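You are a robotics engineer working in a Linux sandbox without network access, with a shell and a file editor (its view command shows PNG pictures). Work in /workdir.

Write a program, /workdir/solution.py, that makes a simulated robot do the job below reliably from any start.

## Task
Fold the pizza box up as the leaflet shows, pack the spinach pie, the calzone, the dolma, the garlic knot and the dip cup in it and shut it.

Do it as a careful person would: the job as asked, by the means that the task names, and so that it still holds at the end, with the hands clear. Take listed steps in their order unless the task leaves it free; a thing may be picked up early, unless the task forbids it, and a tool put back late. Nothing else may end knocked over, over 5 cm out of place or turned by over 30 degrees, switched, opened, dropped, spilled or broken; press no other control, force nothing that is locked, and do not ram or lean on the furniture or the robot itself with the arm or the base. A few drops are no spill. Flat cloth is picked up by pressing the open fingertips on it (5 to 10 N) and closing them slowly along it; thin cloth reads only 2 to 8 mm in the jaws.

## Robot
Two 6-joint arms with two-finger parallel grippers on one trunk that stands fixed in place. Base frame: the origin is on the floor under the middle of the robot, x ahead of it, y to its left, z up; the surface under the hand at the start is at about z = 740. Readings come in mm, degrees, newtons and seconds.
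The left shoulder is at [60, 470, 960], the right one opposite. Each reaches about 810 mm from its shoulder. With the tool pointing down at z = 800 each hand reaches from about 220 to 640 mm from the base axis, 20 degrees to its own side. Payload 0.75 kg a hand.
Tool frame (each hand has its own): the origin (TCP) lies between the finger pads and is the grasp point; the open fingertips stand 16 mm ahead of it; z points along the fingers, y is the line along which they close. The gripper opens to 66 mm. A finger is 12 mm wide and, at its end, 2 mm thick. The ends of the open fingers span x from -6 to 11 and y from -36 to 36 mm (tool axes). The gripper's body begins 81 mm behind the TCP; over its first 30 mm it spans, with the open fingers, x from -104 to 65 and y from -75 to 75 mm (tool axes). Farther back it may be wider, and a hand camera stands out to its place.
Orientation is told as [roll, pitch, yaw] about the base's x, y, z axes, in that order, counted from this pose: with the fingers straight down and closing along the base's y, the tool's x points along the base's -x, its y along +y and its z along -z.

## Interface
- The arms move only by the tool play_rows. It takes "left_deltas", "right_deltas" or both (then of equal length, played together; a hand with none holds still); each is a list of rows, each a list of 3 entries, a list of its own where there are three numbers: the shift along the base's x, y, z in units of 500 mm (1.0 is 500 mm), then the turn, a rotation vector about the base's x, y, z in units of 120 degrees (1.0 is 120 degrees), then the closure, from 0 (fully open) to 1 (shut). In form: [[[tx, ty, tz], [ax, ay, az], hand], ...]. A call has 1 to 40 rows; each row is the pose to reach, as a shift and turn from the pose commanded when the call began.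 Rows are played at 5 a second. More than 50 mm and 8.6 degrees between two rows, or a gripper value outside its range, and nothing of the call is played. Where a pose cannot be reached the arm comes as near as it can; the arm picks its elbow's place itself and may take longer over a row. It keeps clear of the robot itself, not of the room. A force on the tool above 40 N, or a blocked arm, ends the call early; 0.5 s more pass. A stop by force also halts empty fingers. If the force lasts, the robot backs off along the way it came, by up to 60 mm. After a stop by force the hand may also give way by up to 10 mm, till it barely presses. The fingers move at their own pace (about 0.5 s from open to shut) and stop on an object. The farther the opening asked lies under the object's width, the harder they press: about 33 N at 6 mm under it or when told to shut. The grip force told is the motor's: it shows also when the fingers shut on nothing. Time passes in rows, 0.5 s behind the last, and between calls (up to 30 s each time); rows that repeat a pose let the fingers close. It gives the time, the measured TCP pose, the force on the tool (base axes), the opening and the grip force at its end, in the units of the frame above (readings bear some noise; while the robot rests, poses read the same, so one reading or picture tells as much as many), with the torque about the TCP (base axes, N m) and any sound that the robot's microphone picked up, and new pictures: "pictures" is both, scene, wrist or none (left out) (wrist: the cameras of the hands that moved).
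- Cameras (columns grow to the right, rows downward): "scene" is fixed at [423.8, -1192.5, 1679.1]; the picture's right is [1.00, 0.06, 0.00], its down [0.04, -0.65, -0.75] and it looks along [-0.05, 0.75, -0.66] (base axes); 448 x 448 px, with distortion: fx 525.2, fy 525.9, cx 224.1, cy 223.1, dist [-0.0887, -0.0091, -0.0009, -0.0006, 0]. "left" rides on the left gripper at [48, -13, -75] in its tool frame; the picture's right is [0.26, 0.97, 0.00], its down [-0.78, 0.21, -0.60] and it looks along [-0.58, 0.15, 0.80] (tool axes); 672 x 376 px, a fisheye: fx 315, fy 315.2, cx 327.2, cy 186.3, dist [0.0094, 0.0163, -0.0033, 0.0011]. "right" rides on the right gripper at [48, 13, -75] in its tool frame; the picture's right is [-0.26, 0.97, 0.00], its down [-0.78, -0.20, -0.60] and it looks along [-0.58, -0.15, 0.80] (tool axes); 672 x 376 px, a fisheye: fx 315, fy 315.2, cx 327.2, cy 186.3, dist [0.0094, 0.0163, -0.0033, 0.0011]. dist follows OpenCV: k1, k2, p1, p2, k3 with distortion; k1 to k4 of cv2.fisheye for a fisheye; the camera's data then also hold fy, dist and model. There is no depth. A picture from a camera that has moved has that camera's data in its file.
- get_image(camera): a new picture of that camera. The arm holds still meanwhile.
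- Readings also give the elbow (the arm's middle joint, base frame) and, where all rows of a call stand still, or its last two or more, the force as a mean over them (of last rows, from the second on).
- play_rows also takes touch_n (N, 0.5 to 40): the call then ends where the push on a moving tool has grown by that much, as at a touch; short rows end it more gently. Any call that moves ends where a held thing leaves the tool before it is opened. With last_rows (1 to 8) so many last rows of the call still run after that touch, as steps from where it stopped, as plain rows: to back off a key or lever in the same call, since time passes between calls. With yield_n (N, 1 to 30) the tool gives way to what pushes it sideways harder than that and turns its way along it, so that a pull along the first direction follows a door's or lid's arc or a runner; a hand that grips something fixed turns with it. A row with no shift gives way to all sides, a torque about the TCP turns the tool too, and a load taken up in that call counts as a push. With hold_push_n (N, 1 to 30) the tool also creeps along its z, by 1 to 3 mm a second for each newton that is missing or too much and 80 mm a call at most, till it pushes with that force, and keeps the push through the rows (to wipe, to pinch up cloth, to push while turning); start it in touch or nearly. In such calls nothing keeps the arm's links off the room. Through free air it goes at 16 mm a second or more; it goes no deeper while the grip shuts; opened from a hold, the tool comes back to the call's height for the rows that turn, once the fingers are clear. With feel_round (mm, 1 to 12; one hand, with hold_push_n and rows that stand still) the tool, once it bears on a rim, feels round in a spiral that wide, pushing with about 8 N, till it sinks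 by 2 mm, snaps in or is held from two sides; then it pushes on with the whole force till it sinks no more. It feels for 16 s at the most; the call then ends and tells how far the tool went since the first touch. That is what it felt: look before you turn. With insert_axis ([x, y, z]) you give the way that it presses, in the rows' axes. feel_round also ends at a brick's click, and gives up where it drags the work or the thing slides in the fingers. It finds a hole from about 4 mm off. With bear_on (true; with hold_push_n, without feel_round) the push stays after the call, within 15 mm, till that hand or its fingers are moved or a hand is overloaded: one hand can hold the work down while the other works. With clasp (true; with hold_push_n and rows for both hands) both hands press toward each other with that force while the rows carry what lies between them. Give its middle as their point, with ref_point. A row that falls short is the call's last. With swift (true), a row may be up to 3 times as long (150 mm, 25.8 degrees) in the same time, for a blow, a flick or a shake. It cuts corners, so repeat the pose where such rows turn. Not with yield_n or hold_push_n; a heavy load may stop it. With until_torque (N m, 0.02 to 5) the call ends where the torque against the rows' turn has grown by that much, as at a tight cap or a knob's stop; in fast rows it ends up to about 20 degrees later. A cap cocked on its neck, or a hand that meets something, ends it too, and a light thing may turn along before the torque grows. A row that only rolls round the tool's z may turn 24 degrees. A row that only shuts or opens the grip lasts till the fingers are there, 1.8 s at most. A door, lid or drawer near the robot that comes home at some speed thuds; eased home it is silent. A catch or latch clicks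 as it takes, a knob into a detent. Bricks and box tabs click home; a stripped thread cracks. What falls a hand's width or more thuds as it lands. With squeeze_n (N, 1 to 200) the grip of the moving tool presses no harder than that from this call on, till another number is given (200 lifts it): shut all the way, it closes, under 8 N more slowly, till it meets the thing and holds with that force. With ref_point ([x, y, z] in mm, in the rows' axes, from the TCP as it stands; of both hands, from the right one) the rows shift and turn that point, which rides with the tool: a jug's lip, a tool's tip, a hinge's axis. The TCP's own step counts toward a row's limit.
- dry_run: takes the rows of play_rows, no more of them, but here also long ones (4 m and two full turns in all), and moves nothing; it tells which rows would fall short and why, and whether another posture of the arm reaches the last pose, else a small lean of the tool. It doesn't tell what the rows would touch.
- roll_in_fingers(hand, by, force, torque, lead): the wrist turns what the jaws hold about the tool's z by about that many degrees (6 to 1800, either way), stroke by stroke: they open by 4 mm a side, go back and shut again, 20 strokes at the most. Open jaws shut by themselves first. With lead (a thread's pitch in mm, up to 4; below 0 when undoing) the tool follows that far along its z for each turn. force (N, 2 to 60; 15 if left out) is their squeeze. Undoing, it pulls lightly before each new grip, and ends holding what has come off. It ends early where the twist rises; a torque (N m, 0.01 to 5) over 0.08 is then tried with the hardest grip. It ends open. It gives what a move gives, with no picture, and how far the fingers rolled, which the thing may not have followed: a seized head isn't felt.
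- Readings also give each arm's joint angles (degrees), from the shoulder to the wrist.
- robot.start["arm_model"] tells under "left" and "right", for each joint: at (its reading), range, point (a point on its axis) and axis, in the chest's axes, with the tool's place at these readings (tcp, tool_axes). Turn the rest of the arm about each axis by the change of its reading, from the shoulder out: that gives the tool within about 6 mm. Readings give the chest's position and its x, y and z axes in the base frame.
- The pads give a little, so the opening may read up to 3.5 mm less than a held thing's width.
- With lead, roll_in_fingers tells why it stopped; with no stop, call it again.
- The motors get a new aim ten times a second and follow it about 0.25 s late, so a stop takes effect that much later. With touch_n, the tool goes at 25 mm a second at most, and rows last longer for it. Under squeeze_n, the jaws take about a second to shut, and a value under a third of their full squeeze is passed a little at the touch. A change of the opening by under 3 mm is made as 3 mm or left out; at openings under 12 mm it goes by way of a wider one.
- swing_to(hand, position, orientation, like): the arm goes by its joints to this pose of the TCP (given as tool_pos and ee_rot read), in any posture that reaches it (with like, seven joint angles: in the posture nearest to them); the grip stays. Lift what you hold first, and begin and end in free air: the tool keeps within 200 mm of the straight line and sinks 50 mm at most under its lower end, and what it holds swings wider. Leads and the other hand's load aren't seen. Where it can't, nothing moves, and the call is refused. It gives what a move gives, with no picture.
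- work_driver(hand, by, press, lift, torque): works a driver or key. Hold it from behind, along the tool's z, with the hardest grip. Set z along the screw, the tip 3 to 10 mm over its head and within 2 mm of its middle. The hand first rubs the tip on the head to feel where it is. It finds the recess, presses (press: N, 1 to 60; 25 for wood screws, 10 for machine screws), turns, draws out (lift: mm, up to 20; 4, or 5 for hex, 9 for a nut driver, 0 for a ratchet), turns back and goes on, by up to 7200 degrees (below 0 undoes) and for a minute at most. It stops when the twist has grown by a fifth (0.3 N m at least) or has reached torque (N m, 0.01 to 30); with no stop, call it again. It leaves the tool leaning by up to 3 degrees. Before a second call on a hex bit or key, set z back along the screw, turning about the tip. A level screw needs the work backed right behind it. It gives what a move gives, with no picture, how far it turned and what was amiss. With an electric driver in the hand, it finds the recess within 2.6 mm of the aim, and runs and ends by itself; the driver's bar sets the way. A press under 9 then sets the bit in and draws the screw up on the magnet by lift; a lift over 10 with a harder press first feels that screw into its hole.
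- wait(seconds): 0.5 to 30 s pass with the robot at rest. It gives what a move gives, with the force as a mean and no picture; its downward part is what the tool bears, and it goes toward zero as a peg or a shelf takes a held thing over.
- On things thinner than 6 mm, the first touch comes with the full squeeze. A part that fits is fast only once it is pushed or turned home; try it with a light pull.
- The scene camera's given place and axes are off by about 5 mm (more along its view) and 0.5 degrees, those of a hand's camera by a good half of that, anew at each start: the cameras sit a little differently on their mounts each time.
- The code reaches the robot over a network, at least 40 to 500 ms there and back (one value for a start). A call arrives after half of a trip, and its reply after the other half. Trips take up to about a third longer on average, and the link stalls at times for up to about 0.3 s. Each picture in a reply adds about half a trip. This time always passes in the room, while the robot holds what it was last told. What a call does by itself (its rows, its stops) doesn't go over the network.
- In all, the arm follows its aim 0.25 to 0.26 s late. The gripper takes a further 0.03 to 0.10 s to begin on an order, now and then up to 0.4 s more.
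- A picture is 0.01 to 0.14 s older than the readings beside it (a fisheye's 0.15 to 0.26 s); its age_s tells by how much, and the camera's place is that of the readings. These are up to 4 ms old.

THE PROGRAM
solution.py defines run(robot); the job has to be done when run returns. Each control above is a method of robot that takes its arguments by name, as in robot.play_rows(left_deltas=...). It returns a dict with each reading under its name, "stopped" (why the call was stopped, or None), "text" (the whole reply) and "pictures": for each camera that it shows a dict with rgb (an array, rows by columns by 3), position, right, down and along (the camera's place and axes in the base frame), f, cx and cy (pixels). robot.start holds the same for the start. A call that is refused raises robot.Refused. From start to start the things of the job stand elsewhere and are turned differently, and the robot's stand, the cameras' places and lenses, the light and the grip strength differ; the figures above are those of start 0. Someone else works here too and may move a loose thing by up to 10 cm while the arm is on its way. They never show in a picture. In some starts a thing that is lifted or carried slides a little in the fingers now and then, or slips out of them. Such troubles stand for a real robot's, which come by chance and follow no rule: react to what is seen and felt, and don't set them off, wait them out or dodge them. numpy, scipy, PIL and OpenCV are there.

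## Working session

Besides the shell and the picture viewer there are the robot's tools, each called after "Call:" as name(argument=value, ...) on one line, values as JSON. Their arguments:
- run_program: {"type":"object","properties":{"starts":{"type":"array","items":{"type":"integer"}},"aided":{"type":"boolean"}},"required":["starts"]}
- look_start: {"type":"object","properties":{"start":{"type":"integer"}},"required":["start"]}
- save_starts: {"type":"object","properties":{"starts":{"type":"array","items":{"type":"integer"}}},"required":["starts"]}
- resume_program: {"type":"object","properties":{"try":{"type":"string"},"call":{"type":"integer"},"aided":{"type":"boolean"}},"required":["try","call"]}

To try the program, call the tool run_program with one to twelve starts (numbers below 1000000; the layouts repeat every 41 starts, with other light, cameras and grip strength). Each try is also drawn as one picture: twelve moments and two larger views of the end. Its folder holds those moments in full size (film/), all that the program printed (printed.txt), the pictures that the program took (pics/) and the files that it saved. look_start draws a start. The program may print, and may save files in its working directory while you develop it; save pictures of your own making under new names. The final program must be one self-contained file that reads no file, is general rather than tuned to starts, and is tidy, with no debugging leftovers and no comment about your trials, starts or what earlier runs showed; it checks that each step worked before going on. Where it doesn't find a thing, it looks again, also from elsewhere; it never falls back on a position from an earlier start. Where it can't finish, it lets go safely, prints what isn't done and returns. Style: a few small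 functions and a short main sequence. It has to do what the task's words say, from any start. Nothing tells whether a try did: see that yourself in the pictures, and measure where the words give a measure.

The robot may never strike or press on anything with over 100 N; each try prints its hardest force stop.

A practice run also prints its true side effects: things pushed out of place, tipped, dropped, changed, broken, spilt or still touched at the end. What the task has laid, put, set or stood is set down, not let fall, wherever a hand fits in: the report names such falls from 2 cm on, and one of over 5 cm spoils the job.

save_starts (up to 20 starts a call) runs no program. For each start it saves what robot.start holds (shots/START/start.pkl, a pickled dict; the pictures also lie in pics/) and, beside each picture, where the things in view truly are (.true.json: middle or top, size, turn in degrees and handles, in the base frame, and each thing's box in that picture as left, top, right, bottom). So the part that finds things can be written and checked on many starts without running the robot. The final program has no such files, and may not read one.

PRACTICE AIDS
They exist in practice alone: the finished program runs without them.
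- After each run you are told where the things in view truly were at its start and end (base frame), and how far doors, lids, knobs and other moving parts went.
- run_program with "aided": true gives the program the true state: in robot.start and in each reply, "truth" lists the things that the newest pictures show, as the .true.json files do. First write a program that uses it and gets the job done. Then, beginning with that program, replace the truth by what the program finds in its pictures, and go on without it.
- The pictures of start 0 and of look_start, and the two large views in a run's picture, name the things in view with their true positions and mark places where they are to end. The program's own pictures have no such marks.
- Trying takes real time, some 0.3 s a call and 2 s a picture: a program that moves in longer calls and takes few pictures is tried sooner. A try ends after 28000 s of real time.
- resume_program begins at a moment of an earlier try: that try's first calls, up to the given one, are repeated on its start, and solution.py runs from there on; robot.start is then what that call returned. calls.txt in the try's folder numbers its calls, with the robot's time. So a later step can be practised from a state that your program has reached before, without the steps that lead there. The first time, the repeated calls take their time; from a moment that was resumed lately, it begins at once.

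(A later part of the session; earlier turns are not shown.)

```bash
cd /workdir; cat src/j_fold.py src/k_shut.py src/l_main.py src/z_run.py
```

```text
# ---------------------------------------------------------------- sliding the box

# Where the box's floor is brought to, so that the arms reach the work.
OUTER, INNER, CENTRAL = (400, 135), (355, 135), (392, 30)
LOST_MOTION = 8    # by this much the box stays behind the fingers that drag it


def drag(job, place):
    """Slide the box to a place and square it, with one hand on its floor and one on its lid."""
    hands, room, plans = job.table, Room(job), {}
    poses = np.linspace(job.box.pose, [*place, 0], 9)
    for arm, ys in ((job.front, (50, 20, 75)), (job.rear, (-230, -270, -300))):
        R, options = hand(-90 * arm.side, 0, 10 * arm.side), []
        for x, y in product((0, 35, -35, 70, -70), ys):
            tips = [np.array([*pose[:2], 4]) + turn(pose[2] * Z) @ [x, y, 0] for pose in poses]
            ways = [Way(tip, hands.leaned(arm, tip, R), 0) for tip in tips]
            lean = max(np.linalg.norm(rotvec(way.R @ R.T)) for way in ways)
            options.append((lean + abs(x) / 10 + abs(y - ys[0]) / 10 + 3 * max(20 - room.around(hand_points(ways[0])), 0), ways))
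        ways = min(options, key=lambda option: option[0])[1]
        hands.press(arm, *ways[0].tip[:2], ways[0].R, 10)
        path = ways[-1].tip - ways[0].tip
        beyond = ways[-1].tip + unit(path) * min(LOST_MOTION, np.linalg.norm(path))
        ways.append(Way(beyond, hands.leaned(arm, beyond, R), 0))
        plans[arm] = [b._replace(force=3.5 * unit(b.tip - a.tip) - 10 * Z) for a, b in zip(ways, ways[1:])]
    job.box.pose = poses[-1]
    hands.move_both(plans, step=12, hold=2)
    hands.move_both({arm: [ways[-1]._replace(force=-2 * Z), Way(ways[-1].tip + 25 * Z, ways[-1].R)] for arm, ways in plans.items()})


def bring(job, place):
    """Have the box lie square at a place, with nothing in the way."""
    for _ in range(4):
        clear_table(job)
        if (abs(job.box.pose - [*place, 0]) < [7, 15, 2.5]).all():
            return
        drag(job, place)
        job.locate()


# ---------------------------------------------------------------- folding

# worker: 1 for the front arm; spot: where along the crease it works; length: of the panel; moment (N mm) that
# bends the crease; push against the edge that lets the finger lift it; bend: how far it is bent over so as to
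# spring back to `rest`; least: the angle that will do; hold: where the other hand bears down (x, y, yaw, lean, opening).
Fold = namedtuple('Fold', 'place worker spot length moment push bend rest least hold')
FOLDS = {
    'near side': Fold(OUTER, 1, 5, 49.2, 250, 14, 151, 90, 86, (25, -30, 90, -33, OPEN)),
    'far side': Fold(INNER, 1, 5, 49.2, 250, 14, 151, 90, 86, (-25, -30, 90, -33, OPEN)),
    'far wing': Fold(INNER, -1, -255, 39.5, 230, 16, 156, 95, 87, (-35, -230, -90, 33, 56)),
    'flap': Fold(INNER, -1, 0, 40, 220, 16, 98, 62, 48, (0, -190, -90, 28, 56)),
    'near wing': Fold(OUTER, -1, -255, 39.5, 230, 16, 156, 95, 87, (27, -230, -90, 35, 50))}
SPRING_BACK = .65    # the share of a further bend that stays


class Crease:
    """Folds one panel up from the table with one fingertip, while the other hand holds the box down."""

    def __init__(self, job, name):
        self.fold, self.hands, self.out = FOLDS[name], job.hands, PANELS[name].out
        self.worker, self.holder = job.arms[::self.fold.worker]
        self.sideways = abs(self.out[0]) * self.fold.worker * Y    # along the crease, away from the other hand
        self.root = self.out * (self.out @ PANELS[name].hinge) + self.fold.spot * abs(np.cross(Z, self.out))
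        self.length, self.lift = self.fold.length, self.fold.moment / self.fold.length

    def axes(self, outward, sideways=0):
        return hand(-90 * abs(self.out[0]), *(outward * self.out + sideways * self.sideways)[:2])

    def way(self, r, z, R, opening, force=NONE):
        return by_finger(self.root + r * self.out + z * Z, R, self.out, opening, force)

    def force(self, angle, inward, onward):
        c, s = cos_sin(angle)
        return onward * (c * Z - s * self.out) - inward * (c * self.out + s * Z)

    def on_face(self, angle, opening, r, share=1):
        """The fingertip on the panel's outer face, bending it further."""
        c, s = cos_sin(angle)
        onward = self.lift * (.9 + angle / 300) + np.clip((angle - 130) / 2, 0, 8 * (self.length > 45))
        return self.way(r * c + 1.5 * s, r * s + 1.5 - 1.5 * c, self.axes(11, 12), opening, share * self.force(angle, 0, onward))

    def move(self, *ways, **options):
        self.hands.move_against(self.worker, self.holder, *ways, **options)

    def hold_down(self):
        x, y, yaw, lean, opening = self.fold.hold
        self.hands.press(self.holder, x, y, self.hands.leaned(self.holder, np.array([x, y, 4]), hand(yaw, 0, lean)), 22, opening)

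    def seat(self, R, opening, r):
        """Set the finger on the table, push it against the panel's edge, and take that as the true place."""
        self.hands.travel(self.worker, self.way(self.length + 6, 20, R, opening), height=max(20, self.hands.goal(self.worker).tip[2].clip(0, 85)))
        self.move(self.way(self.length + 6, 8, R, opening), step=8)
        self.move(self.way(self.length + 6, 0, R, opening, -4 * Z), step=3, hold=1)
        self.move(self.way(r, 0, R, opening, -self.fold.push * self.out - 2 * Z), hold=2)
        self.root = self.root + np.clip(self.hands.miss(self.worker) * abs(self.out + Z), -5, 5)

    def raise_edge(self):
        """Lift the edge by friction, far enough for a fingertip to get under it afterward."""
        R, L = self.axes(8), self.length
        self.seat(R, 58, L)
        self.move(*[self.way(*(L * np.array(cos_sin(a))), R, 58, self.force(a, self.fold.push, min(a / 16, 1) * self.lift))
                    for a in (0, 0, 6, 14, 23, 32, 38)], step=12, hold=1)
        self.move(self.way(L + 8, L / 2, R, 58), step=8)

    def sweep(self, bend):
        """Get under the raised edge and carry the panel over."""
        R, L, ways = self.axes(11, 12), self.length, []
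        self.root = self.root + self.sideways * (30 if L > 45 else 10)
        self.seat(R, 60, L - 1)
        for a in (10, 15, *range(20, 90, 10)):
            c, s = cos_sin(a)
            force = self.force(a, self.fold.push * np.clip((75 - a) / 50, 0, 1), self.lift * (.9 + a / 300))
            ways.append(self.way(L * c + 1.5 * s - 1, np.clip(L * s - 7 - a / 15, 0, L - 16), R, 60, force))
        self.bend_over(ways + [self.on_face(a, 20 if a > 90 else 40, L - 16) for a in (*np.arange(90, bend, 10), bend)], bend)

    def press_over(self, angle, bend):
        """Bend a panel that already stands, with shut fingers."""
        r = self.length - 14
        self.root = self.root + self.sideways * (30 if self.length > 45 else 0)
        self.hands.travel(self.worker, self.way(r * cos_sin(angle)[0] + 18, r * cos_sin(angle)[1] - 3, self.axes(11, 12), 0))
        self.bend_over([self.on_face(a, 0, r, np.clip((a - angle + 10) / 40, 0, 1))
                        for a in (*np.arange(angle, bend, 10), bend)], bend)

    def bend_over(self, ways, bend):
        """Bend, give the crease time to set, and let it come back gently."""
        self.move(*ways, step=6, hold=1)
        self.hands.wait(15)
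        back = [way._replace(force=.3 * way.force) for way in ways[::-1][:max(1, int(bend - 95) // 10)]]
        self.move(*back, self.way(0, self.length + 25, ways[-1].R, ways[-1].opening), step=8)


def ears_of(name):
    return [ear for ear in CREASES if 'ear' in ear.split() and PANELS[ear].parent == name]


def fold_up(job, name):
    """Fold a side, a wing or the flap up, by the strokes that its present angle calls for."""
    fold = FOLDS[name]
    bring(job, fold.place)
    crease, angle = Crease(job, name), job.box.angle[name]
    short = fold.rest - angle
    bend = min(job.bent[name] + short / SPRING_BACK, 166) if name in job.bent and short < 15 else job.bent.get(name, fold.bend)
    crease.hold_down()
    if angle < 8:
        crease.raise_edge()
    if angle < 45:
        crease.sweep(bend)
    else:
        crease.press_over(angle, bend)
    job.bent[name], job.box.angle[name] = bend, fold.rest
    job.box.angle.update(dict.fromkeys(ears_of(name), -35))    # bent over, a side pushes its ears outward


def fold_ear(job, name):
    """Pinch an ear of a standing side and swing it into the box."""
    bring(job, INNER)
    hands, arm = job.hands, job.front
    sx, sy = np.sign(PANELS[name].hinge[:2])
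    height, start, bend, rest = 35, max(job.box.angle[name], -30), (148 if sy > 0 else 158), (88 if sy > 0 else 94)
    root = np.array([sx * (92 + height * cos_sin(job.box.angle[PANELS[name].parent])[0]), sy * 93.3, height])

    def way(angle, opening, rise=0):
        tip = root + turn(sx * sy * angle * Z) @ [0, sy * 39, rise]
        return Way(tip, hands.leaned(arm, tip, hand(sx * sy * (max(angle, -10) - 90))), opening)

    if not job.rear.force.any():
        x, y = (0, -40) if sy > 0 else (0, -235)
        hands.press(job.rear, x, y, hands.leaned(job.rear, np.array([x, y, 4]), hand(-90, 0, -30)), 15)
    hands.travel(arm, way(start, 53, 35))
    hands.move(arm, way(start, 53), way(start + 3, 33), way(start + 6, 16), step=10, hold=1)
    hands.move(arm, way(start + 10, 0), hold=4, squeeze_n=15)
    if arm.width > 1:
        hands.move(arm, *[way(a, 0) for a in (*np.arange(start + 20, bend, 15), bend)], hold=2)
        hands.wait(12)
        if arm.width > 1:
            job.felt.add(name)
        hands.move(arm, way(120, 0), way(100, 0), way(rest, 0))
        job.box.angle[name] = rest
    here = hands.goal(arm)
    hands.move(arm, *[Way(here.tip, here.R, 16)] * 3, Way(here.tip + 45 * Z, hands.leaned(arm, here.tip + 45 * Z, here.R)), squeeze_n=200)


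def on_inner_wall(wall, top, inner, r):
    """A point on the inner wall's outer face at these crease angles, the wall's direction and its normal."""
    def heading(angle):
        return np.array([0, *cos_sin(angle)])

    total = wall + top + inner
    point = np.array([0, 96.6, 1.5]) + 48.9 * heading(wall) + 6.8 * heading(wall + top) + r * heading(total)
    return point + 1.5 * heading(total - 90), heading(total), heading(total + 90)


def raise_front_edge(hands, arm):
    """Lift the inner wall's edge by friction."""
    R, ways = hand(0, 0, 8), []
    hands.travel(arm, by_finger([0, 203, 20], R, Y, 58))
    hands.move(arm, by_finger([0, 203, 8], R, Y, 58), step=6, hold=1)
    hands.move(arm, by_finger([0, 203, -1.5], R, Y, 58), step=3, hold=2)
    hands.move(arm, by_finger([0, 197.5, -1.5], R, Y, 58, -14 * Y), hold=3)
    for total in (4, 9, 16, 24, 32, 40, 48, 56):
        inner = min(.42 * total, 14)
        point, along, normal = on_inner_wall(.4 * inner, total - 1.4 * inner, inner, 45.7)
        ways.append(by_finger(point - Z, R, Y, 58, 5 * min(total / 32, 1) * normal - 14 * along))
    hands.move(arm, *ways, step=4, hold=1)
    hands.move(arm, by_finger([0, 208, 50], R, Y, 58), step=6)


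def roll_front(hands, arm):
    """Get under the raised edge, stand the front wall up and roll the inner wall over the ears."""
    def push(wall, top, inner, r, lean, opening, force, drop=0):
        point, _, normal = on_inner_wall(wall, top, inner, r)
        point = point + [0, 2 * (wall + top + inner < 150), -drop]
        opening = (99 - point[1]) / cos_sin(lean)[0] if opening is None else opening    # the other finger backs the wall
        return by_finger(point, hand(0, 0, lean), -Y, min(opening, 64), force * normal)

    hands.move(arm, *[Way([0, y, z], hand(0, 0, 32), 0) for y, z in ((212, 25), (210, .5), (196, .5))], step=8)
    hands.move(arm, *[push(*angles, 46, 32, 0, 2.5, 12) for angles in ((2, 17, 3), (12, 24, 6), (25, 28, 10), (42, 30, 12))], step=6)
    hands.move(arm, push(55, 32, 12, 34, 30, 20, 3), push(70, 36, 12, 34, 30, 40, 3), push(83, 42, 12, 34, 30, 60, 3), step=6, hold=1)
    hands.move(arm, push(87, 55, 13, 34, 28, 55, 3.5), push(87, 66, 14, 34, 26, None, 3.5), step=4, hold=1)
    hands.move(arm, *[push(88, *row, None, 4.5) for row in ((78, 14, 36, 24), (90, 16, 38, 20), (94, 30, 41, 12),
                                                             (94, 45, 42, 6), (95, 62, 43, 4))], step=4, hold=1)
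    hands.move(arm, by_finger([0, 72, 4], hand(0, 0, 4), -Y, 27, -7 * Z), step=3, hold=2)


def lock_front(hands, arm):
    """Squeeze the double wall and rock it till its tabs click into the floor; tells whether they did."""
    R = hand(0, 0, -4)
    hands.move(arm, by_finger([0, 72, 4], R, -Y, 28), step=3, hold=1)
    heard = hands.move(arm, *[by_finger([0, y, 4], R, -Y, 101 - y, 2 * Y) for y in (78, 84)],
                       Way([0, 95, 4], R, 0, -4 * Z), step=2, hold=3)['heard']
    for lean in (-10, 8, -10, 8, -10):
        heard += hands.move(arm, Way([0, 94, 5], hand(0, 0, lean), 0, -10 * Z), twist=3, hold=2)['heard']
        if lean < 0 and 'click' in heard:
            break
    hands.move(arm, Way([0, 93.2, 10], hand(0), 26), Way([0, 93.2, 75], hand(0)))
    hands.move(arm, Way([0, 91, 62], hand(60), 0), Way([0, 91, 53], hand(60)))
    heard += hands.move(arm, Way([0, 91, 52], hand(60), 0, -22 * Z), hold=3)['heard']
    hands.move(arm, Way([0, 92, 52], hand(60)), Way([0, 92, 80], hand(60)))
    return 'click' in heard


FRONT = ('front wall', 'wall top', 'inner wall')


def fold_front(job):
    bring(job, INNER)
    hands = job.hands
    hands.press(job.rear, 0, -45, hands.leaned(job.rear, np.array([0, -45, 4]), hand(-90, 0, -25)), 15)
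    raise_front_edge(hands, job.front)
    roll_front(hands, job.front)
    job.box.angle.update(dict.fromkeys(FRONT, 90))
    if lock_front(hands, job.front):
        job.felt.update(FRONT)


# ---------------------------------------------------------------- shutting

def toward_back(angle):
    return np.array([0, -cos_sin(angle)[0], cos_sin(angle)[1]])


def on_lid(wall, lid, r):
    """The point of the lid that is r from its crease, at these angles of back wall and lid."""
    return np.array([0, -96.7, 1.5]) + 49 * toward_back(wall) + r * toward_back(wall + lid)


def behind_lid(wall, lid, r, lean, force, forward=0):
    """The shut fingertips against the lid's outer face."""
    normal = toward_back(wall + lid + 90)
    return Way(on_lid(wall, lid, r) - 3 * normal, hand(0, 0, lean), 0, force * normal + forward * Y)


def raise_lid(hands, arm, flap):
    """Lift the lid by its flap till it stays up far enough for the fingers to get under it."""
    def pinch(total, opening):
        c, s = cos_sin(total)
        force = min(total / 14, 1) * (3 * np.array([0, -c, s]) + 1.6 * np.array([0, s, c]))
        return Way(on_lid(.5 * total, .5 * total, 183) + 10 * toward_back(total + flap), hand(0, 0, flap - 90 + total), opening, force)

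    start, end = pinch(0, 36), pinch(18, 0)._replace(force=NONE)
    hands.travel(arm, start._replace(tip=start.tip - 45 * start.R[:, 2]))
    hands.move(arm, start, step=10)
    hands.move(arm, pinch(0, 0), hold=4, squeeze_n=15)
    hands.move(arm, *[pinch(total, 0) for total in (10, 20, 30, 40, 52)], hold=1)
    hands.wait(10)
    hands.move(arm, pinch(40, 0), pinch(28, 0), end, *[end._replace(opening=33)] * 3,
               Way(end.tip - 50 * end.R[:, 2], end.R), squeeze_n=200)


def swing_lid_over(hands, arm, holder):
    """Stand the back wall up by pushing close to the lid's crease, then bend the lid over the box."""
    R = hand(0, 0, -48)
    hands.travel(arm, Way([0, -375, 60], R, 0), height=150)
    hands.move(arm, Way([0, -365, 14], R), Way([0, -306, 14], R), step=12)
    hands.move_against(arm, holder, *[behind_lid(*row) for row in (
        (3, 14, 152, -62, 1), (10, 20, 150, -72, 1.5), (22, 26, 150, -74, 1.7), (33, 30, 145, -74, 1.7),
        (33, 30, 60, -74, 2.5), (22, 42, 38, -71, 3.5), (45, 42, 38, -68, 4), (70, 42, 38, -65, 4.5),
        (90, 42, 38, -60, 6))], step=10, hold=1)
    hands.wait(12)
    hands.move_against(arm, holder, *[behind_lid(*row) for row in (
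        (90, 52, 70, -55, 4), (90, 60, 95, -50, 3), (90, 64, 112, -48, 2.5), (90, 62, 110, -48, 2))], step=8, hold=1)


def tuck_flap(hands, arm, presser):
    """Push the flap back and let it slide down the fingers, which reach in over the front wall like a shoehorn."""
    def both(y, z, lean, push, lid, press, forward=0):
        hands.move_both({arm: [Way([0, y, z], hand(0, 0, lean), 0, -push * Y)],
                         presser: [behind_lid(90, lid, 110, -48, press, forward)]}, step=4, hold=1)

    both(122, 80, 25, 0, 70, 2.5)
    both(108, 70, 25, 1, 70, 3)
    both(97, 62, 25, 2.5, 70, 3.5, 1)
    both(87, 55, 24, 3, 70, 4, 1.5)
    both(80, 48, 23, 3, 70, 4, 1.5)
    both(80, 48, 23, 3, 77, 7, 1.5)
    both(80, 48, 30, 2.5, 83, 9, 1)
    both(80, 48, 33, 2, 86, 11, 1)
    both(88, 58, 33, 0, 88, 12, 1)
    both(105, 75, 33, 0, 90, 13, 1)


def press_lid(hands, arm, presser):
    hands.wait(15)
    tip, Q = hands.goal(presser)[:2]
    hands.move(presser, Way(tip, Q), Way(tip + 10 * Z, Q), Way(tip + 40 * Z, Q), Way(tip + [0, -150, 100], Q))


def lid_angle(job):
    return job.box.angle['back wall'] + job.box.angle['lid']


def shut(job):
    hands, front, rear = job.hands, job.front, job.rear
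    grip = Way(np.array([-45, 93.2, 36]), hand(0, -50, 0))
    hands.travel(front, grip._replace(tip=grip.tip + 39 * Z, opening=30))
    hands.move(front, grip, step=10, hold=1)
    hands.move(front, grip._replace(opening=0), hold=4, squeeze_n=200)
    hands.move(front, grip._replace(force=-8 * Z), hold=1)
    if lid_angle(job) < 15:
        raise_lid(hands, rear, min(job.box.angle['flap'], 63))
    job.box.angle.update({'back wall': 90, 'lid': 90, 'flap': 87})
    swing_lid_over(hands, rear, front)
    away = grip.tip - 40 * grip.R[:, 2]
    hands.move(front, grip, *[grip._replace(opening=20)] * 3, Way(away, grip.R), Way(away + 60 * Y, grip.R),
               Way([-40, 220, 110], hand(0, -10, 0)), Way([0, 190, 110], hand(0, 10, 25)), Way([0, 150, 100], hand(0, 0, 25), 0))
    tuck_flap(hands, front, rear)
    press_lid(hands, front, rear)


# ---------------------------------------------------------------- the job

# what: for the report; act: does it; done: tells whether it is done; moves: the creases that it may change.
Step = namedtuple('Step', 'what act done moves')


def stages():
    """The leaflet's steps in their order, in groups that are checked together."""
    def standing(name):
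        return Step(f'fold the {name} up', lambda job: fold_up(job, name),
                    lambda job: job.box.angle[name] >= FOLDS[name].least, [name, *ears_of(name)])

    def ear(name):
        return Step(f'fold the {name} in', lambda job: fold_ear(job, name),
                    lambda job: name in job.felt and job.box.angle[name] > 60, [name])

    def food(name):
        return Step(f'pack the {name}', lambda job: pack(job, name), lambda job: packed(job, name), [])

    return [[Step('bring the blank within reach', measure_arms, lambda job: job.measured, [])],
            [standing('near side'), standing('far side')],
            [ear('near back ear'), ear('far back ear'), ear('near front ear'), ear('far front ear')],
            [Step('roll the front wall in', fold_front, lambda job: job.felt.issuperset(FRONT), FRONT)],
            [standing('far wing'), standing('flap'), standing('near wing')],
            [Step('centre the box', lambda job: bring(job, CENTRAL), lambda job: job.box.pose[1] < CENTRAL[1] + 20, [])],
            [food(name) for name in SLOTS],
            [Step('shut the lid', shut, lambda job: lid_angle(job) > 174, ['back wall', 'lid', 'flap'])]]


def measure_arms(job):
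    """Lay the blank at the work place and look at it from the postures that the work needs."""
    bring(job, OUTER)
    job.locate(poses=CLOSE, learn=True)
    job.measured = True


def attempt(job, step):
    try:
        step.act(job)
    except Trouble as trouble:
        print(f'{step.what}: {trouble}')
        let_go(job)
    job.locate(step.moves)


def achieve(job, stage, tries=5):
    """Do the first step that is not done and look at the result, till all of the stage is done."""
    tried = []
    while step := next((step for step in stage if not step.done(job)), None):
        if tried.count(step) == tries:
            raise Trouble(f'could not {step.what} in {tries} tries')
        tried.append(step)
        attempt(job, step)


def let_go(job):
    """Open the fingers a little and draw both hands back along themselves."""
    for arm in job.arms:
        tip, R = arm.goal
        if tip[2] < 80:
            clear = tip - 45 * R[:, 2]
            job.table.move(arm, Way(tip, R, arm.width + 8), Way(tip, R), Way(clear, job.table.leaned(arm, clear, R)), step=8, squeeze_n=200)


def stand_clear(job):
    try:
        let_go(job)
        for arm in job.arms:
            job.stand(job.table, arm, ASIDE)
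    except (Trouble, job.robot.Refused) as trouble:
        print(f'The hands could not be drawn back fully: {trouble}.')


def run(robot):
    job, left = None, stages()
    try:
        job = survey(robot, robot.start)
        while left:
            achieve(job, left[0])
            del left[0]
    except (Trouble, robot.Refused) as trouble:
        print(f'Stopped: {trouble}.')
        print('Not done:', ', '.join(step.what for stage in left for step in stage if not (job and step.done(job))))
    if job:
        stand_clear(job)
```

```bash
cd /workdir; cat src/e_fit.py; cat dev/mk.sh dev/m.py dev/sm.sh dev/fl.py dev/ed.py dev/core.py; ls dev; ls runs | tail -20
```

```text
def match_outline(view, rims, faces, reach):
    """Look, within `reach` pixels of the box's expected outline, for steps from card to table.

    Returns which rim points have one, how far off it is (pixels), and the pixels that each moves per mm.
    """
    points, along, normal = rims[:3]
    uv, mask = view.project(points), view.cover(faces)
    out = unit(view.project(points + along) - uv) @ [[0, 1], [-1, 0]]
    half = abs(((view.project(points + 1.5 * normal) - uv) * out).sum(1))[:, None]
    out *= 1 - 2 * (sample(mask, uv + (half + 2) * out) > .5)[:, None]
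    edge = uv + half * out
    free = sum(sample(mask, edge + k * out) for k in (2, 4, 6)) < .5
    index = np.flatnonzero(free & along.any(1) & (sample(mask, edge - 3 * out) > .5))
    if not len(index):
        return index, np.zeros(0), np.zeros((0, 3))
    steps = np.arange(-reach, reach + .1, .5)

    def profile(image, shift):
        return sample(image, edge[index, None] + (steps + shift)[:, None] * out[index, None])

    drop = profile(view.redness, -1) - profile(view.redness, 1)
    score = drop * (profile(view.card, -3) > .5) * (profile(view.table, 3.5) > .5) / (1 + (steps / reach) ** 2)
    peak = (abs(steps - steps[score.argmax(1), None]) <= 1.5) * np.maximum(drop - .04, 0) ** 2
    found = score.max(1) > .05
    index, offset = index[found], (peak @ steps)[found] / peak.sum(1)[found]
    gain = [((view.project(points[index] + axis) - uv[index]) * out[index]).sum(1) for axis in (X, Y, Z)]
    return index, offset, np.transpose(gain)


def camera_motion(view):
    """The camera's shift and turn for one unit of each of its carrier's errors."""
    carrier = view.carrier
    p, axes = carrier.camera(view, carrier.error)
    moved = [carrier.camera(view, carrier.error + step) for step in .01 * np.eye(len(carrier.error))]
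    return np.array([np.r_[q - p, rotvec(other @ axes.T)] for q, other in moved]).T / .01


def fingertip_offsets(view):
    """Where the open fingers' outer corners show in the plane of their tips, less where they belong."""
    offsets = []
    for s in (1, -1):
        plane = grid(np.arange(-8, 20, .1), s * np.arange(22, 48, .1), TIP[2])
        value = sample(view.picture['rgb'].max(2), view.pixels((plane - view.mount[0]) @ view.mount[1]))
        _, labels, stats, _ = cv2.connectedComponentsWithStats(np.uint8(value <= np.percentile(value, [5, 60]).mean()))
        i, j = np.nonzero(labels == 1 + stats[1:, cv2.CC_STAT_AREA].argmax())
        corner = np.argsort(i - j)[-30:]
        offsets.append(plane[i[corner], j[corner], :2].mean(0) - [7.9, 33.6 * s])
    return np.array(offsets)


class Gauge:
    """Fits the box, and with it the errors of arms and cameras, to the box's outline in pictures."""

    SLIP = np.array([.8] * 3 + [.12] * 3)

    def __init__(self, carriers):
        self.carriers = carriers
        ends = np.cumsum([len(c.SPREAD) for c in carriers])
        self.slot = {c: slice(end - len(c.SPREAD), end) for c, end in zip(carriers, ends)}
        self.known = np.diag(np.concatenate([c.SPREAD for c in carriers]) ** -2.)
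        self.errors = np.zeros(ends[-1])

    def adopt(self, errors):
        for carrier, slot in self.slot.items():
            carrier.error = errors[slot]

    def sight_fingers(self, views):
        """Learn how a hand's camera sits, from where the fingertips show in its pictures."""
        J, offsets = np.zeros((4, len(self.errors))), np.median([fingertip_offsets(v) for v in views], axis=0)
        for s, rows in ((1, J[:2]), (-1, J[2:])):
            ray = np.array([7.9, 33.6 * s, TIP[2]]) - views[0].mount[0]
            onto_plane = (np.eye(3) - np.outer(ray, Z) / ray[2])[:2]
            rows[:, self.slot[views[0].carrier]][:, 15:] = -onto_plane @ np.c_[np.eye(3), np.radians(np.cross(np.eye(3), ray).T)]
        self.known = self.known + J.T @ J / .15 ** 2
        self.errors = self.errors + np.linalg.solve(self.known, J.T @ (offsets.ravel() - J @ self.errors) / .15 ** 2)
        self.adopt(self.errors)

    def fit(self, box, views, doubt, reaches):
        """Fit `box` in place. `doubt` is how far each crease may be from its present angle.

        Returns the outline's support (matched points), and the errors with what is then known of them.
        """
        n, m = len(self.errors), 3 + len(CREASES)
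        start = np.r_[self.errors, box.pose, list(box.angle.values()), np.zeros(6 * len(views))]
        prior = np.diag(np.r_[np.ones(n), 100, 100, 30, [doubt[c] for c in CREASES], np.tile(self.SLIP, len(views))] ** -2.)
        prior[:n, :n] = self.known
        x, motions = start.copy(), [camera_motion(view) for view in views]
        for reach in reaches:
            A, b, support = prior.copy(), prior @ (start - x), []
            rims, faces = box.rims(), box.faces()
            for i, view in enumerate(views):
                view.slip = x[n + m + 6 * i:][:6]
                view.place()
                index, offset, gain = match_outline(view, rims, faces, reach)
                points, J = rims[0][index], np.zeros((len(index), len(x)))
                camera = -np.c_[gain, np.radians(np.cross(points - view.eye, gain))].reshape(-1, 6)
                J[:, self.slot[view.carrier]] = camera @ motions[i]
                J[:, n:n + 3] = np.c_[gain[:, :2], np.radians(np.cross(points - box.frame()[0], gain)[:, 2])]
                J[:, n + 3:n + m] = np.einsum('pck,pk->pc', rims[3][index], gain)
                J[:, n + m + 6 * i:][:, :6] = camera
                weight = 1 / (1 + reach ** 2 / 16) / (1 + (4 * offset / reach) ** 2)
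                A += J.T @ (J * weight[:, None])
                b += J.T @ (offset * weight)
                support.append((abs(offset) < 1.2).sum())
            x = x + np.linalg.solve(A, b)
            self.adopt(x[:n])
            box.pose, box.angle = x[n:n + 3], dict(zip(CREASES, x[n + 3:n + m]))
        self.adopt(self.errors)
        self.cov = np.linalg.inv(A)
        return np.array(support), (x[:n], np.linalg.inv(self.cov[:n, :n]))

    def learn(self, errors, known):
        self.errors, self.known = errors, known
        self.adopt(errors)


def grid(xs, ys, z=0.):
    return np.stack(np.broadcast_arrays(np.asarray(xs, float)[:, None], ys, z), -1)


MAP_STEP = 4
MAP = grid(np.arange(0, 900, MAP_STEP), np.arange(-720, 720, MAP_STEP))


def search(box, views, yaws):
    """The pose at which the box's plan best covers the card that the pictures show on the table."""
    seen = sum(sample(view.votes(), view.project(MAP)) for view in views) * np.float32(MAP[..., 0] > 150)
    size, best = 110, (-np.inf, None)
    seen = cv2.copyMakeBorder(np.tanh(seen / 2), *[size] * 4, cv2.BORDER_CONSTANT, value=0)
    for yaw in yaws:
        plan = np.zeros((2 * size + 1,) * 2, np.uint8)
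        for face in box.faces((NONE, turn(yaw * Z))):
            cv2.fillPoly(plan, [np.int32(np.round(face[:, 1::-1] / MAP_STEP)) + size], 1)
        plan = np.float32(2. * plan - cv2.dilate(plan, cv2.getStructuringElement(cv2.MORPH_ELLIPSE, (17, 17))))
        _, score, _, (j, i) = cv2.minMaxLoc(cv2.matchTemplate(seen, plan, cv2.TM_CCORR))
        if score > best[0]:
            best = score, np.array([*MAP[i, j, :2], yaw])
    return best[1]


def scan_crease(box, name, views):
    """Set a crease to the angle at which the box covers the most card and the least table."""
    votes, expected, scores = [view.votes() for view in views], box.angle[name], {}
    for angle in range(-60 if 'ear' in name.split() else 0, 141, 5):
        box.angle[name] = angle
        faces = box.faces()
        covered = sum((view.cover(faces) * vote).sum() for view, vote in zip(views, votes))
        scores[angle] = covered - 2 * abs(angle - expected)
    box.angle[name] = max(scores, key=scores.get)


def misfit(box, views):
    """The share of the box's place in the pictures at which the table shows instead."""
    faces = box.faces()
    masks = [cv2.erode(view.cover(faces), np.ones((5, 5))) > 0 for view in views]
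    table, card = (sum(getattr(view, kind)[mask].sum() for view, mask in zip(views, masks)) for kind in ('table', 'card'))
    return (table + 1) / (table + card + 1)


#!/bin/sh
cd /workdir; cat src/[a-y]_*.py dev/wrap.py dev/m.py > solution.py; echo "$1" >> solution.py
RESUME = None
def truthbox(T, m=1):
    A = []; B = []
    if 'pizza box' in T: A.append(0j); B.append(complex(*T['pizza box']['centre'][:2]))
    for k, v in {'front wall': 96.6j, 'back wall': -96.7j, 'left side': 91.5, 'right side': -91.5}.items():
        if 'pizza box ' + k in T: A.append(v); B.append(complex(*T['pizza box ' + k]['pivot'][:2]))
    if len(A) < 2: return None
    A = np.array(A); B = np.array(B); z = ((B - B.mean()) * np.conj(A - A.mean())).sum(); z /= abs(z); c = B.mean() - z * A.mean()
    yaw = np.degrees(np.angle(z)); b = Box(c.real, m * c.imag, yaw if m > 0 else (360 - yaw) % 360 - 180)
    for n in CREASES:
        k = n.replace('far', 'left' if m > 0 else 'right').replace('near', 'right' if m > 0 else 'left').replace('wing', 'lid wing').replace('flap', 'lid flap')
        b.angle[n] = T.get('pizza box ' + k, {}).get('now', np.nan)
    return b
def abbr(n): return ''.join(w[0] for w in n.split()) if ' ' in n and n not in ('far wing', 'near wing') else {'far wing': 'Fwg', 'near wing': 'Nwg'}.get(n, n)
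def spy(owner, name, after):
    f = getattr(owner, name) if owner else globals()[name]
    def g(*a, **k):
        r = f(*a, **k); after(r, *a, **k); return r
    setattr(owner, name, g) if owner else globals().__setitem__(name, g)
def _pics(job, *a, **k): job.robot.truth = {}; return _p(job, *a, **k)
_p = Job.pictures; Job.pictures = _pics
def _fit(job, views, changed=(), yaws=(), learn=False):
    t = job.robot; pickle.dump((job, views, changed, yaws, t.truth), open('fit%03d.pkl' % t.n, 'wb')) if not len(yaws) or not job.foods else 0
    r = _f(job, views, changed, yaws, learn); tb = truthbox(t.truth, job.mirror); b = job.box
    say(t.n, 'fit' if r else 'NOFIT', int(job.quality[0]), '%.3f' % job.quality[1], b.pose.round(), (b.pose - tb.pose).round(1) if tb else '',
        *['%s=%.0f/%.0f' % (abbr(n), a, tb.angle[n] if tb else np.nan) for n, a in b.angle.items() if n in changed or tb and abs(a - tb.angle[n]) > 4])
    return r
_f = Job.fit_box; Job.fit_box = _fit
JOB = []
spy(Job, '__init__', lambda r, job, *a: JOB.append(job))
def _close(r, name, views, box, spot, radius, step=1.):
    if step != 1: return
    job = JOB[-1]; t = job.robot; pose, score = r; T = t.fresh.get(name)
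    pickle.dump((job, name, views, spot, t.truth), open('food%03d.pkl' % t.n, 'wb'))
    say(t.n, 'see', name[:5], pose.round(), '%.2f' % score, 'd=%.0f' % np.linalg.norm(pose[:2] - spot[:2]), T and (pose[:2] - np.array(T['centre'][:2]) * [1, job.mirror]).round(), T and (T['tilt'] or ''))
spy(None, 'examine', _close)
def _seek(names, views, box):
    t = JOB[-1].robot; pickle.dump((JOB[-1], views, t.truth), open('seek%03d.pkl' % t.n, 'wb')); return _ff(names, views, box)
_ff = find_foods; find_foods = _seek
spy(None, 'carry', lambda r, job, name, plan: say(job.robot.n, 'carry' if r else 'CARRYFAIL', name[:5], plan.arm.name[0], 'cost %.0f' % plan.cost, plan.target.pose.round(), 'w', plan.arm.width))
spy(Job, 'seek_foods', lambda r, job, names, *a: say(job.robot.n, 'seek', *[(n[:4], *map(int, job.foods[n])) for n in names]))
TRACE = ()
_mb = Hands.move_both
def _traced(hands, plans, **k):
    if not any(f.name in TRACE for f in traceback.extract_stack()) or any(f.name in ('travel', 'locate') for f in traceback.extract_stack()): r = _mb(hands, plans, **k); _mv(r, hands, plans); return r
    ways = list(zip(*plans.values())); heard = ''
    for i, w in enumerate(ways):
        r = _mb(hands, {a: [x] for a, x in zip(plans, w)}, **dict(k, pictures=CAMS, hold=k.get('hold', 0) if i == len(ways) - 1 else 0)); _mv(r, hands, plans); heard += r['heard']
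    return dict(r, heard=heard)
CAMS = 'scene'
def _mv(r, hands, plans, **k):
    t = hands.robot
    for a in plans: LOG.append('%d %s %s e%s F%s w%.1f %s' % (t.n, 'FK'[a.side < 0], hands.goal(a).tip.round(), hands.miss(a).round(1), hands.goal(a).force.round(), a.width, r['heard']))
    tb = t.fresh and [(abbr(n[10:]), round(x['now'])) for n, x in t.fresh.items() if abs(x.get('now', 0)) > 2]
    if tb:
        B, L = t.truth.get('pizza box'), t.fresh.get('pizza box lid'); w = ''
        if B and L: w = 'W=%.0f' % np.degrees(np.arctan2(L['pivot'][2] - B['centre'][2], np.hypot(*(np.array(L['pivot']) - B['centre'])[:2]) - 96.7))
        LOG.append('      ' + ' '.join('%s=%d' % x for x in sorted(tb)) + ' ' + w + ' ' + str([t.fresh.get('pizza box', {}).get(k, '') for k in ('centre', 'tilt')]))
LOG = []; Hands.move_both = _traced
STAGE = [0]
def _att(job, step):
    t = job.robot; pickle.dump((job, t.n, STAGE[0]), open('stage%03d.pkl' % t.n, 'wb')); say(t.n, '==', step.what); _a(job, step)
_a = attempt; attempt = _att
def print(*a): say('PRINT', *a)
def run(robot):
    t = Tape(robot); first = 0; t0 = time.time()
    try:
        if RESUME:
            job, t.n, first = pickle.load(open('/workdir/runs/%s/stage%03d.pkl' % RESUME, 'rb')); job.robot = t; JOB.append(job)
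        else: job = survey(t, t.start)
        for STAGE[0], stage in list(enumerate(stages()))[first:globals().get('LAST')]:
            achieve(job, stage, globals().get('TRIES', 5))
        for arm in job.arms: job.stand(job.table, arm, ASIDE)
        say('DONE')
    except Trouble as e: say('GAVE UP', e)
    except Exception: say(traceback.format_exc())
    finally:
        say(t.n, 'calls', round(time.time() - t0), 's real')
        open('out.txt', 'w').write('\n'.join(OUT) + '\n'); open('log.txt', 'w').write('\n'.join(LOG).replace('. ', ' ').replace('  ', ' ').replace('  ', ' ') + '\n'); pickle.dump(t.t, open('tape.pkl', 'wb'))
#!/bin/sh
# short summary of a batch: only the unusual lines
python3 - "$@" <<'P'
import glob,re,sys,os
for d in sorted(glob.glob('/workdir/runs/%s_*'%sys.argv[1]),key=lambda d:int(d.split('start')[-1])):
    if not os.path.exists(d+'/out.txt'): print(d,'no out'); continue
    L=open(d+'/out.txt').read().split('\n'); print('##',os.path.basename(d),[l for l in L if 'calls' in l]); last=None; nfit=0; seen=set()
    for i,l in enumerate(L):
        if '==' in l:
            w=l.split('== ')[1]
            if w in seen: print('  ',L[i-1][:130]); print('  AGAIN',l)
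            seen.add(w); last=l; nfit=0
        elif re.search('STOP|SHORT|PRINT|GAVE|NOFIT|CARRYFAIL|Error|File',l): print('  ',l[:150],'<',(last or '')[:34])
        elif ' seek ' in l and last: print('  ',L[i-1][:90],'->',l[:90])
        elif ' fit ' in l:
            nfit+=1
            if nfit==5: print('   many fits',last,l[:60])
P
import glob,re,sys
import numpy as np
rows={}
for d in sorted(glob.glob('/workdir/runs/%s_*'%sys.argv[1]),key=lambda d:int(d.split('start')[-1])):
    O=[l for l in open(d+'/out.txt').read().split('\n')]
    marks=[(int(l.split()[0]),l.split('== ')[1],i) for i,l in enumerate(O) if '==' in l]+[(9999,'',len(O))]
    L=[l for l in open(d+'/log.txt').read().split('\n') if l and l[0]!=' ']
    for (a,w,i),(b,_,j) in zip(marks,marks[1:]):
        m=re.match('fold the (.*) up',w)
        if not m: continue
        who='F' if 'side' in w else 'K'
        P=[]
        for l in L:
            n=int(l.split()[0])
            if a<n<=b and l.split()[1]==who:
                g,e,f=[np.array(x.split(),float) for x in re.findall(r'\[(.*?)\]',l)]
                if abs(f[:2]).max()>=1 and f[2]!=-10: P.append(e.round().astype(int))
        res=re.findall(r'(?:ns|fs|Fwg|Nwg|flap)=\S+',[l for l in O[i:j] if ' fit ' in l][-1]) if any(' fit ' in l for l in O[i:j]) else ''
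        rows.setdefault(m[1],[]).append('%3s '%d.split('start')[-1]+' '.join('%12s'%str(p.tolist()).replace(' ','') for p in P)+' '+' '.join(res))
for k,v in rows.items():
    if len(sys.argv)>2 and k not in sys.argv[2:]: continue
    print(k); print('\n'.join(v))
def sub(f,a,b,n=1):
    f='/workdir/'+(f if '/' in f else 'src/'+f+'.py');s=open(f).read();assert a in s,(f,a);open(f,'w').write(s.replace(a,b) if n==0 else s.replace(a,b,n))
import glob,pickle,sys,time,json
exec(''.join(open(f).read() for f in sorted(glob.glob('/workdir/src/[a-y]_*.py'))))
np.set_printoptions(suppress=True,precision=2,linewidth=200)
def truthbox(T,m=1):
    T={t['name']:t for t in T};A=[];B=[]
    if 'pizza box' in T: A.append(0j);B.append(complex(*T['pizza box']['centre'][:2]))
    for k,v in{'front wall':96.6j,'back wall':-96.7j,'left side':91.5,'right side':-91.5}.items():
        if 'pizza box '+k in T: A.append(v);B.append(complex(*T['pizza box '+k]['pivot'][:2]))
    if len(A)<2: return None
    A=np.array(A);B=np.array(B);z=((B-B.mean())*np.conj(A-A.mean())).sum();z/=abs(z);c=B.mean()-z*A.mean()
    yaw=np.degrees(np.angle(z))
    b=Box(c.real,m*c.imag,yaw if m>0 else (180-yaw+180)%360-180)
    for n in CREASES:
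        k=n.replace('far','left' if m>0 else 'right').replace('near','right' if m>0 else 'left').replace('wing','lid wing').replace('flap','lid flap')
        b.angle[n]=T.get('pizza box '+k,{}).get('now',np.nan)
    return b
def draw(view,box,reach=4,sc=1):
    im=cv2.resize(view.picture['rgb'],None,fx=sc,fy=sc,interpolation=cv2.INTER_CUBIC)
    rims=box.rims();i,o,g=match_outline(view,rims,box.faces(),reach);uv=view.project(rims[0])
    P=lambda p:tuple(int(x) for x in np.round((p+.5)*sc-.5))
    for p in uv: cv2.circle(im,P(p),0,(0,0,255),-1)
    for p,e in zip(uv[i],o): cv2.circle(im,P(p),1,(255,255,0) if abs(e)<1.2 else (255,0,0),-1)
    return im
def show(ims,cols,name='/workdir/dev/v.png'):
    h=max(i.shape[0] for i in ims);w=max(i.shape[1] for i in ims);W=np.zeros((h*-(-len(ims)//cols),w*cols,3),'u1')
    for k,i in enumerate(ims): W[k//cols*h:,k%cols*w:][:i.shape[0],:i.shape[1]]=i
    cv2.imwrite(name,W[...,::-1])
_tb=truthbox;exec(open("/workdir/dev/wrap.py").read());_f=Job.fit_box
def abbr(n): return "".join(w[0] for w in n.split())
def load(run,f='views.pkl'): return pickle.load(open(glob.glob(f'/workdir/runs/{run}')[0]+'/'+f,'rb'))
STARTS=[0,2,6,7,12,16,19,22,25,34,36,38]
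def truefoods(T,box,m=1):
    "true food poses, carried into the frame in which the box is where it was fitted"
    tb=truthbox(T,m);T={t['name']:t for t in T};c,Q=box.frame();c2,Q2=tb.frame()
    return {n:np.r_[(c+Q@Q2.T@((np.array(T[n]['centre'])-TABLE)*[1,m,1]-c2))[:2],(T[n]['yaw'] if m>0 else 180-T[n]['yaw'])+box.pose[2]-tb.pose[2]] for n in KINDS if n in T}
def ferr(n,p,t):
    k=len(KINDS[n].turns)*5;return np.r_[p[:2]-t[:2],(p[2]-t[2]+k/2)%k-k/2 if k>5 else 0]
_f=Job.fit_box
def abbr(n): return "".join(w[0] for w in n.split())
a.sh
blank.pkl
bot.py
cal.pkl
core.py
dry.py
e1.py
ed.py
fit0.py
fit1.py
fl.py
geo.py
kin.py
lg.sh
lib0.py
m.py
m41.py
m56.py
maps.py
maps0.png
maps1.png
mk.sh
mock.py
mock2.py
mont.py
o.sh
poses.pkl
scenes0.png
scenes1.png
scenes2.png
scenes3.png
sm.sh
st.py
st2.py
steps.py
steps56.py
t1.py
t10.py
t11.py
t12.py
t13.py
t14.py
t15.py
t16.py
t2.py
t20.py
t21.py
t22.py
t3.py
t4.py
t5.py
t6.py
t7.py
t8.py
t9.py
tr.py
u1.py
u2.py
u3.py
u4.py
u5.py
u6.py
v.png
v2.png
w1.py
w2.py
w3.py
w4.py
w5.py
wrap.py
x1.py
057_start6
057_start7
058_start0
059_start0
060_start12
060_start16
060_start2
060_start7
061_start2
062_start2
063_start2
064_start16
065_start1
065_start12
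065_start19
065_start22
065_start25
065_start3
065_start6
065_start7
```

```bash
cd /workdir; cat dev/wrap.py; cat dev/w5.py; cat runs/065_start1/out.txt | cut -c1-170
```

```text
# ================================================================ DEV WRAPPER
import pickle, sys, types, time, traceback
np.set_printoptions(suppress=True, precision=1, linewidth=200)
OUT = []
def say(*a): OUT.append(' '.join(str(x) for x in a).replace('. ', ' ').replace('  ', ' ').replace('  ', ' '))
_sol = sys.modules['sol'] = types.ModuleType('sol')
for _n, _c in list(globals().items()):
    if isinstance(_c, type) and _c.__module__ == Trouble.__module__ and _c is not Trouble: _c.__module__ = 'sol'; setattr(_sol, _n, _c)
def _pack(p): return dict(p, rgb=cv2.imencode('.png', p['rgb'])[1])
def _unpack(p): return dict(p, rgb=cv2.imdecode(p['rgb'], 1))
def _vget(v): return dict(picture=_pack(v.picture), carrier=v.carrier, q=v.q, mount=v.mount, slip=v.slip, eye=v.eye, axes=v.axes)
def _vset(v, d): v.__dict__.update(d); v.picture = _unpack(v.picture); v.classify()
View.__getstate__ = _vget; View.__setstate__ = _vset
class Tape:
    def __init__(s, robot, n=0): s.r = robot; s.start = robot.start; s.n = n; s.t = []; s.Refused = robot.Refused; s.truth = {}; s.see(robot.start)
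    def see(s, r):
        s.fresh = {t['name']: t for t in r.get('truth', [])}; s.truth.update(s.fresh)
    def __reduce__(s): return (list, ())
    def __getattr__(s, n):
        def f(**k):
            r = getattr(s.r, n)(**k); s.n += 1; s.see(r)
            s.t.append((s.n, n, {a: b for a, b in r.items() if a != 'pictures'}))
            if r.get('stopped'): say(s.n, 'STOP', r['stopped'][:110])
            for l in r['text'].split('\n'):
                if 'out of reach' in l or 'short' in l: say(s.n, 'SHORT', l[:200])
            return r
        return f
from core import *
job, views, T = load('065_start19', sys.argv[1])
print(job.foods, len(views))
ims = []
for v in views[:11]:
    P = grid(np.arange(300, 500, 1.), np.arange(-70, 130, 1.), 14.)
    im = np.uint8(sample(v.picture['rgb'], v.project(P)))[::-1, ::-1]
    e = sample(evidence(v, 'dough', job.box), v.project(P))[::-1, ::-1]
    ims += [np.vstack([im, np.uint8(np.dstack([127 + 127 * e] * 3))])]
show(ims, 6)
for n in ('calzone', 'spinach pie', 'garlic knot'): print(n, examine(n, views, job.box, T[n]['centre'], 24, 2.), T[n]['centre'])
17 fit 782 0.000 [314 38 -18.] [ 2 4.7 -0.3]
17 seek ('spin', 384, 450, 275) ('calz', 465, 268, 275) ('dolm', 358, -420, 100) ('garl', 296, -412, 0) ('dip ', 584, 341, 0)
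17 == bring the blank within reach
19 see dip c [583 340 0.] 0.93 d=2 [2 0.] 
29 carry dip c l cost 36 [464 448 0.] w 61.9
30 see dip c [467 450 0.] 0.90 d=3 [3 0.] 
32 see calzo [465 264 275.] 0.90 d=4 [ 3 -0.] 
42 carry calzo l cost 40 [400 528 0.] w 49.3
43 see calzo [400 530 0.] 0.90 d=2 [5 3.] 
52 fit 476 0.001 [406 134 -4.] [ 3 3.7 -0.6]
61 fit 454 0.000 [404 138 -0.] [ 2.4 3.4 -0.5]
80 fit 2041 0.001 [405 139 -0.] [ 3.1 3.5 -0.3]
83 fit 462 0.000 [404 139 -0.] [ 3.5 3.8 -0.1]
83 == fold the near side up
101 fit 509 0.001 [405 139 -0.] [ 2.9 3.2 -0.3] ns=94/92 nfe=-33/-33 nbe=-32/-33
101 == fold the far side up
110 fit 496 0.000 [362 136 -1.] [ 2.9 3.2 -0.2]
119 fit 508 0.000 [353 135 -0.] [ 3 3.2 -0.1]
137 fit 520 0.000 [352 137 0.] [ 3.4 3.3 -0.4] fs=97/95 ffe=-42/-42 fbe=-42/-42
137 == fold the near back ear in
150 fit 573 0.000 [353 139 0.] [ 3.6 3 -0.5] nbe=94/95
150 == fold the far back ear in
163 fit 555 0.001 [353 139 0.] [ 3.8 3 -0.5] fbe=94/94
163 == fold the near front ear in
176 fit 491 0.001 [352 143 2.] [ 4 3.3 -0.3] nfe=88/88
176 == fold the far front ear in
189 fit 507 0.001 [351 144 2.] [ 3.4 3.1 -0.2] ffe=88/88
189 == roll the front wall in
216 fit 543 0.001 [350 144 3.] [ 2.9 2.4 -0.2] fw=86/89 wt=90/92 iw=90/87
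216 == fold the far wing up
225 fit 560 0.001 [360 129 -1.] [ 3.8 1.7 -0.6]
243 fit 546 0.001 [362 128 -2.] [ 3.8 2.3 -0.9] Fwg=99/101
243 == fold the flap up
256 STOP stopped in row 18 (right hand): the force on the tool passed its limit at 44 N (the readings are from after th
PRINT fold the flap up: stopped in row 18 (right hand): the force on the tool passed its limit at 44 N (the readings are from after the stop); the commanded pose is now t
265 fit 576 0.000 [368 131 -1.] [ 4.3 2.2 -0.8] flap=14/14
265 == fold the flap up
274 fit 560 0.000 [354 137 -1.] [ 4 2.6 -0.6]
286 fit 619 0.000 [356 133 -1.] [ 4 1.7 -1 ] flap=71/69
286 == fold the near wing up
295 fit 660 0.000 [405 135 1.] [ 3.1 2.4 -0.3]
313 fit 638 0.000 [409 135 1.] [ 3.3 1.9 -0.3] Nwg=91/93
313 == centre the box
322 fit 612 0.000 [404 36 -1.] [ 3 2.1 -0.3]
331 fit 645 0.000 [391 27 -1.] [ 3 2.6 -0.3]
334 fit 621 0.000 [391 27 -1.] [ 3.2 2.3 -0.2]
334 == pack the dolma
336 see dolma [ 359 -420 100.] 0.87 d=1 [0 5.] 
346 carry dolma r cost 8 [435 -13 89.] w 31.9
347 see dolma [433 -12 90.] 0.81 d=2 [3 6.] 
350 fit 622 0.000 [391 27 -1.] [ 3 2.3 -0.4]
350 == pack the dip cup
352 see dip c [468 451 0.] 0.90 d=2 [4 2.] 
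362 carry dip c l cost 1 [343 -4 -1.] w 61.6
363 see dip c [344 -6 0.] 0.82 d=2 [6 3.] 
366 fit 625 0.000 [391 27 -1.] [ 3.1 2.4 -0.4]
366 == pack the garlic knot
368 see garli [ 300 -414 0.] 0.83 d=4 [2 4.] 
378 carry garli r cost 15 [397 -12 -1.] w 48.7
379 see garli [395 -16 0.] 0.74 d=5 [4 3.] 
382 fit 621 0.000 [391 27 -1.] [ 3 2.5 -0.5]
382 == pack the spinach pie
384 see spina [386 448 270.] 0.90 d=3 [6 2.] 
394 carry spina l cost 10 [434 60 -1.] w 53.8
395 see spina [432 61 0.] 0.90 d=2 [6 4.] 
398 fit 618 0.000 [392 27 -1.] [ 3.4 2.6 -0.5]
398 == pack the calzone
400 see calzo [400 531 0.] 0.91 d=1 [6 4.] 
411 carry calzo l cost 3 [357 62 179.] w 49.3
412 see calzo [352 59 185.] 0.75 d=6 [3 0.] 
415 fit 620 0.000 [391 27 -1.] [ 3 2.8 -0.4]
415 == pack the calzone
417 see calzo [357 61 180.] 0.80 d=5 [8 2.] 
427 carry calzo l cost 23 [357 62 179.] w 49.3
428 see calzo [357 63 180.] 0.81 d=1 [8 2.] 
431 fit 609 0.000 [392 27 -1.] [ 3.2 2.7 -0.4]
431 == shut the lid
463 fit 576 0.000 [394 24 2.] [ 3.2 2.7 -0.3] bw=89/88 lid=87/94 flap=85/86 fbe=95/90
DONE
465 calls 1120 s real
```

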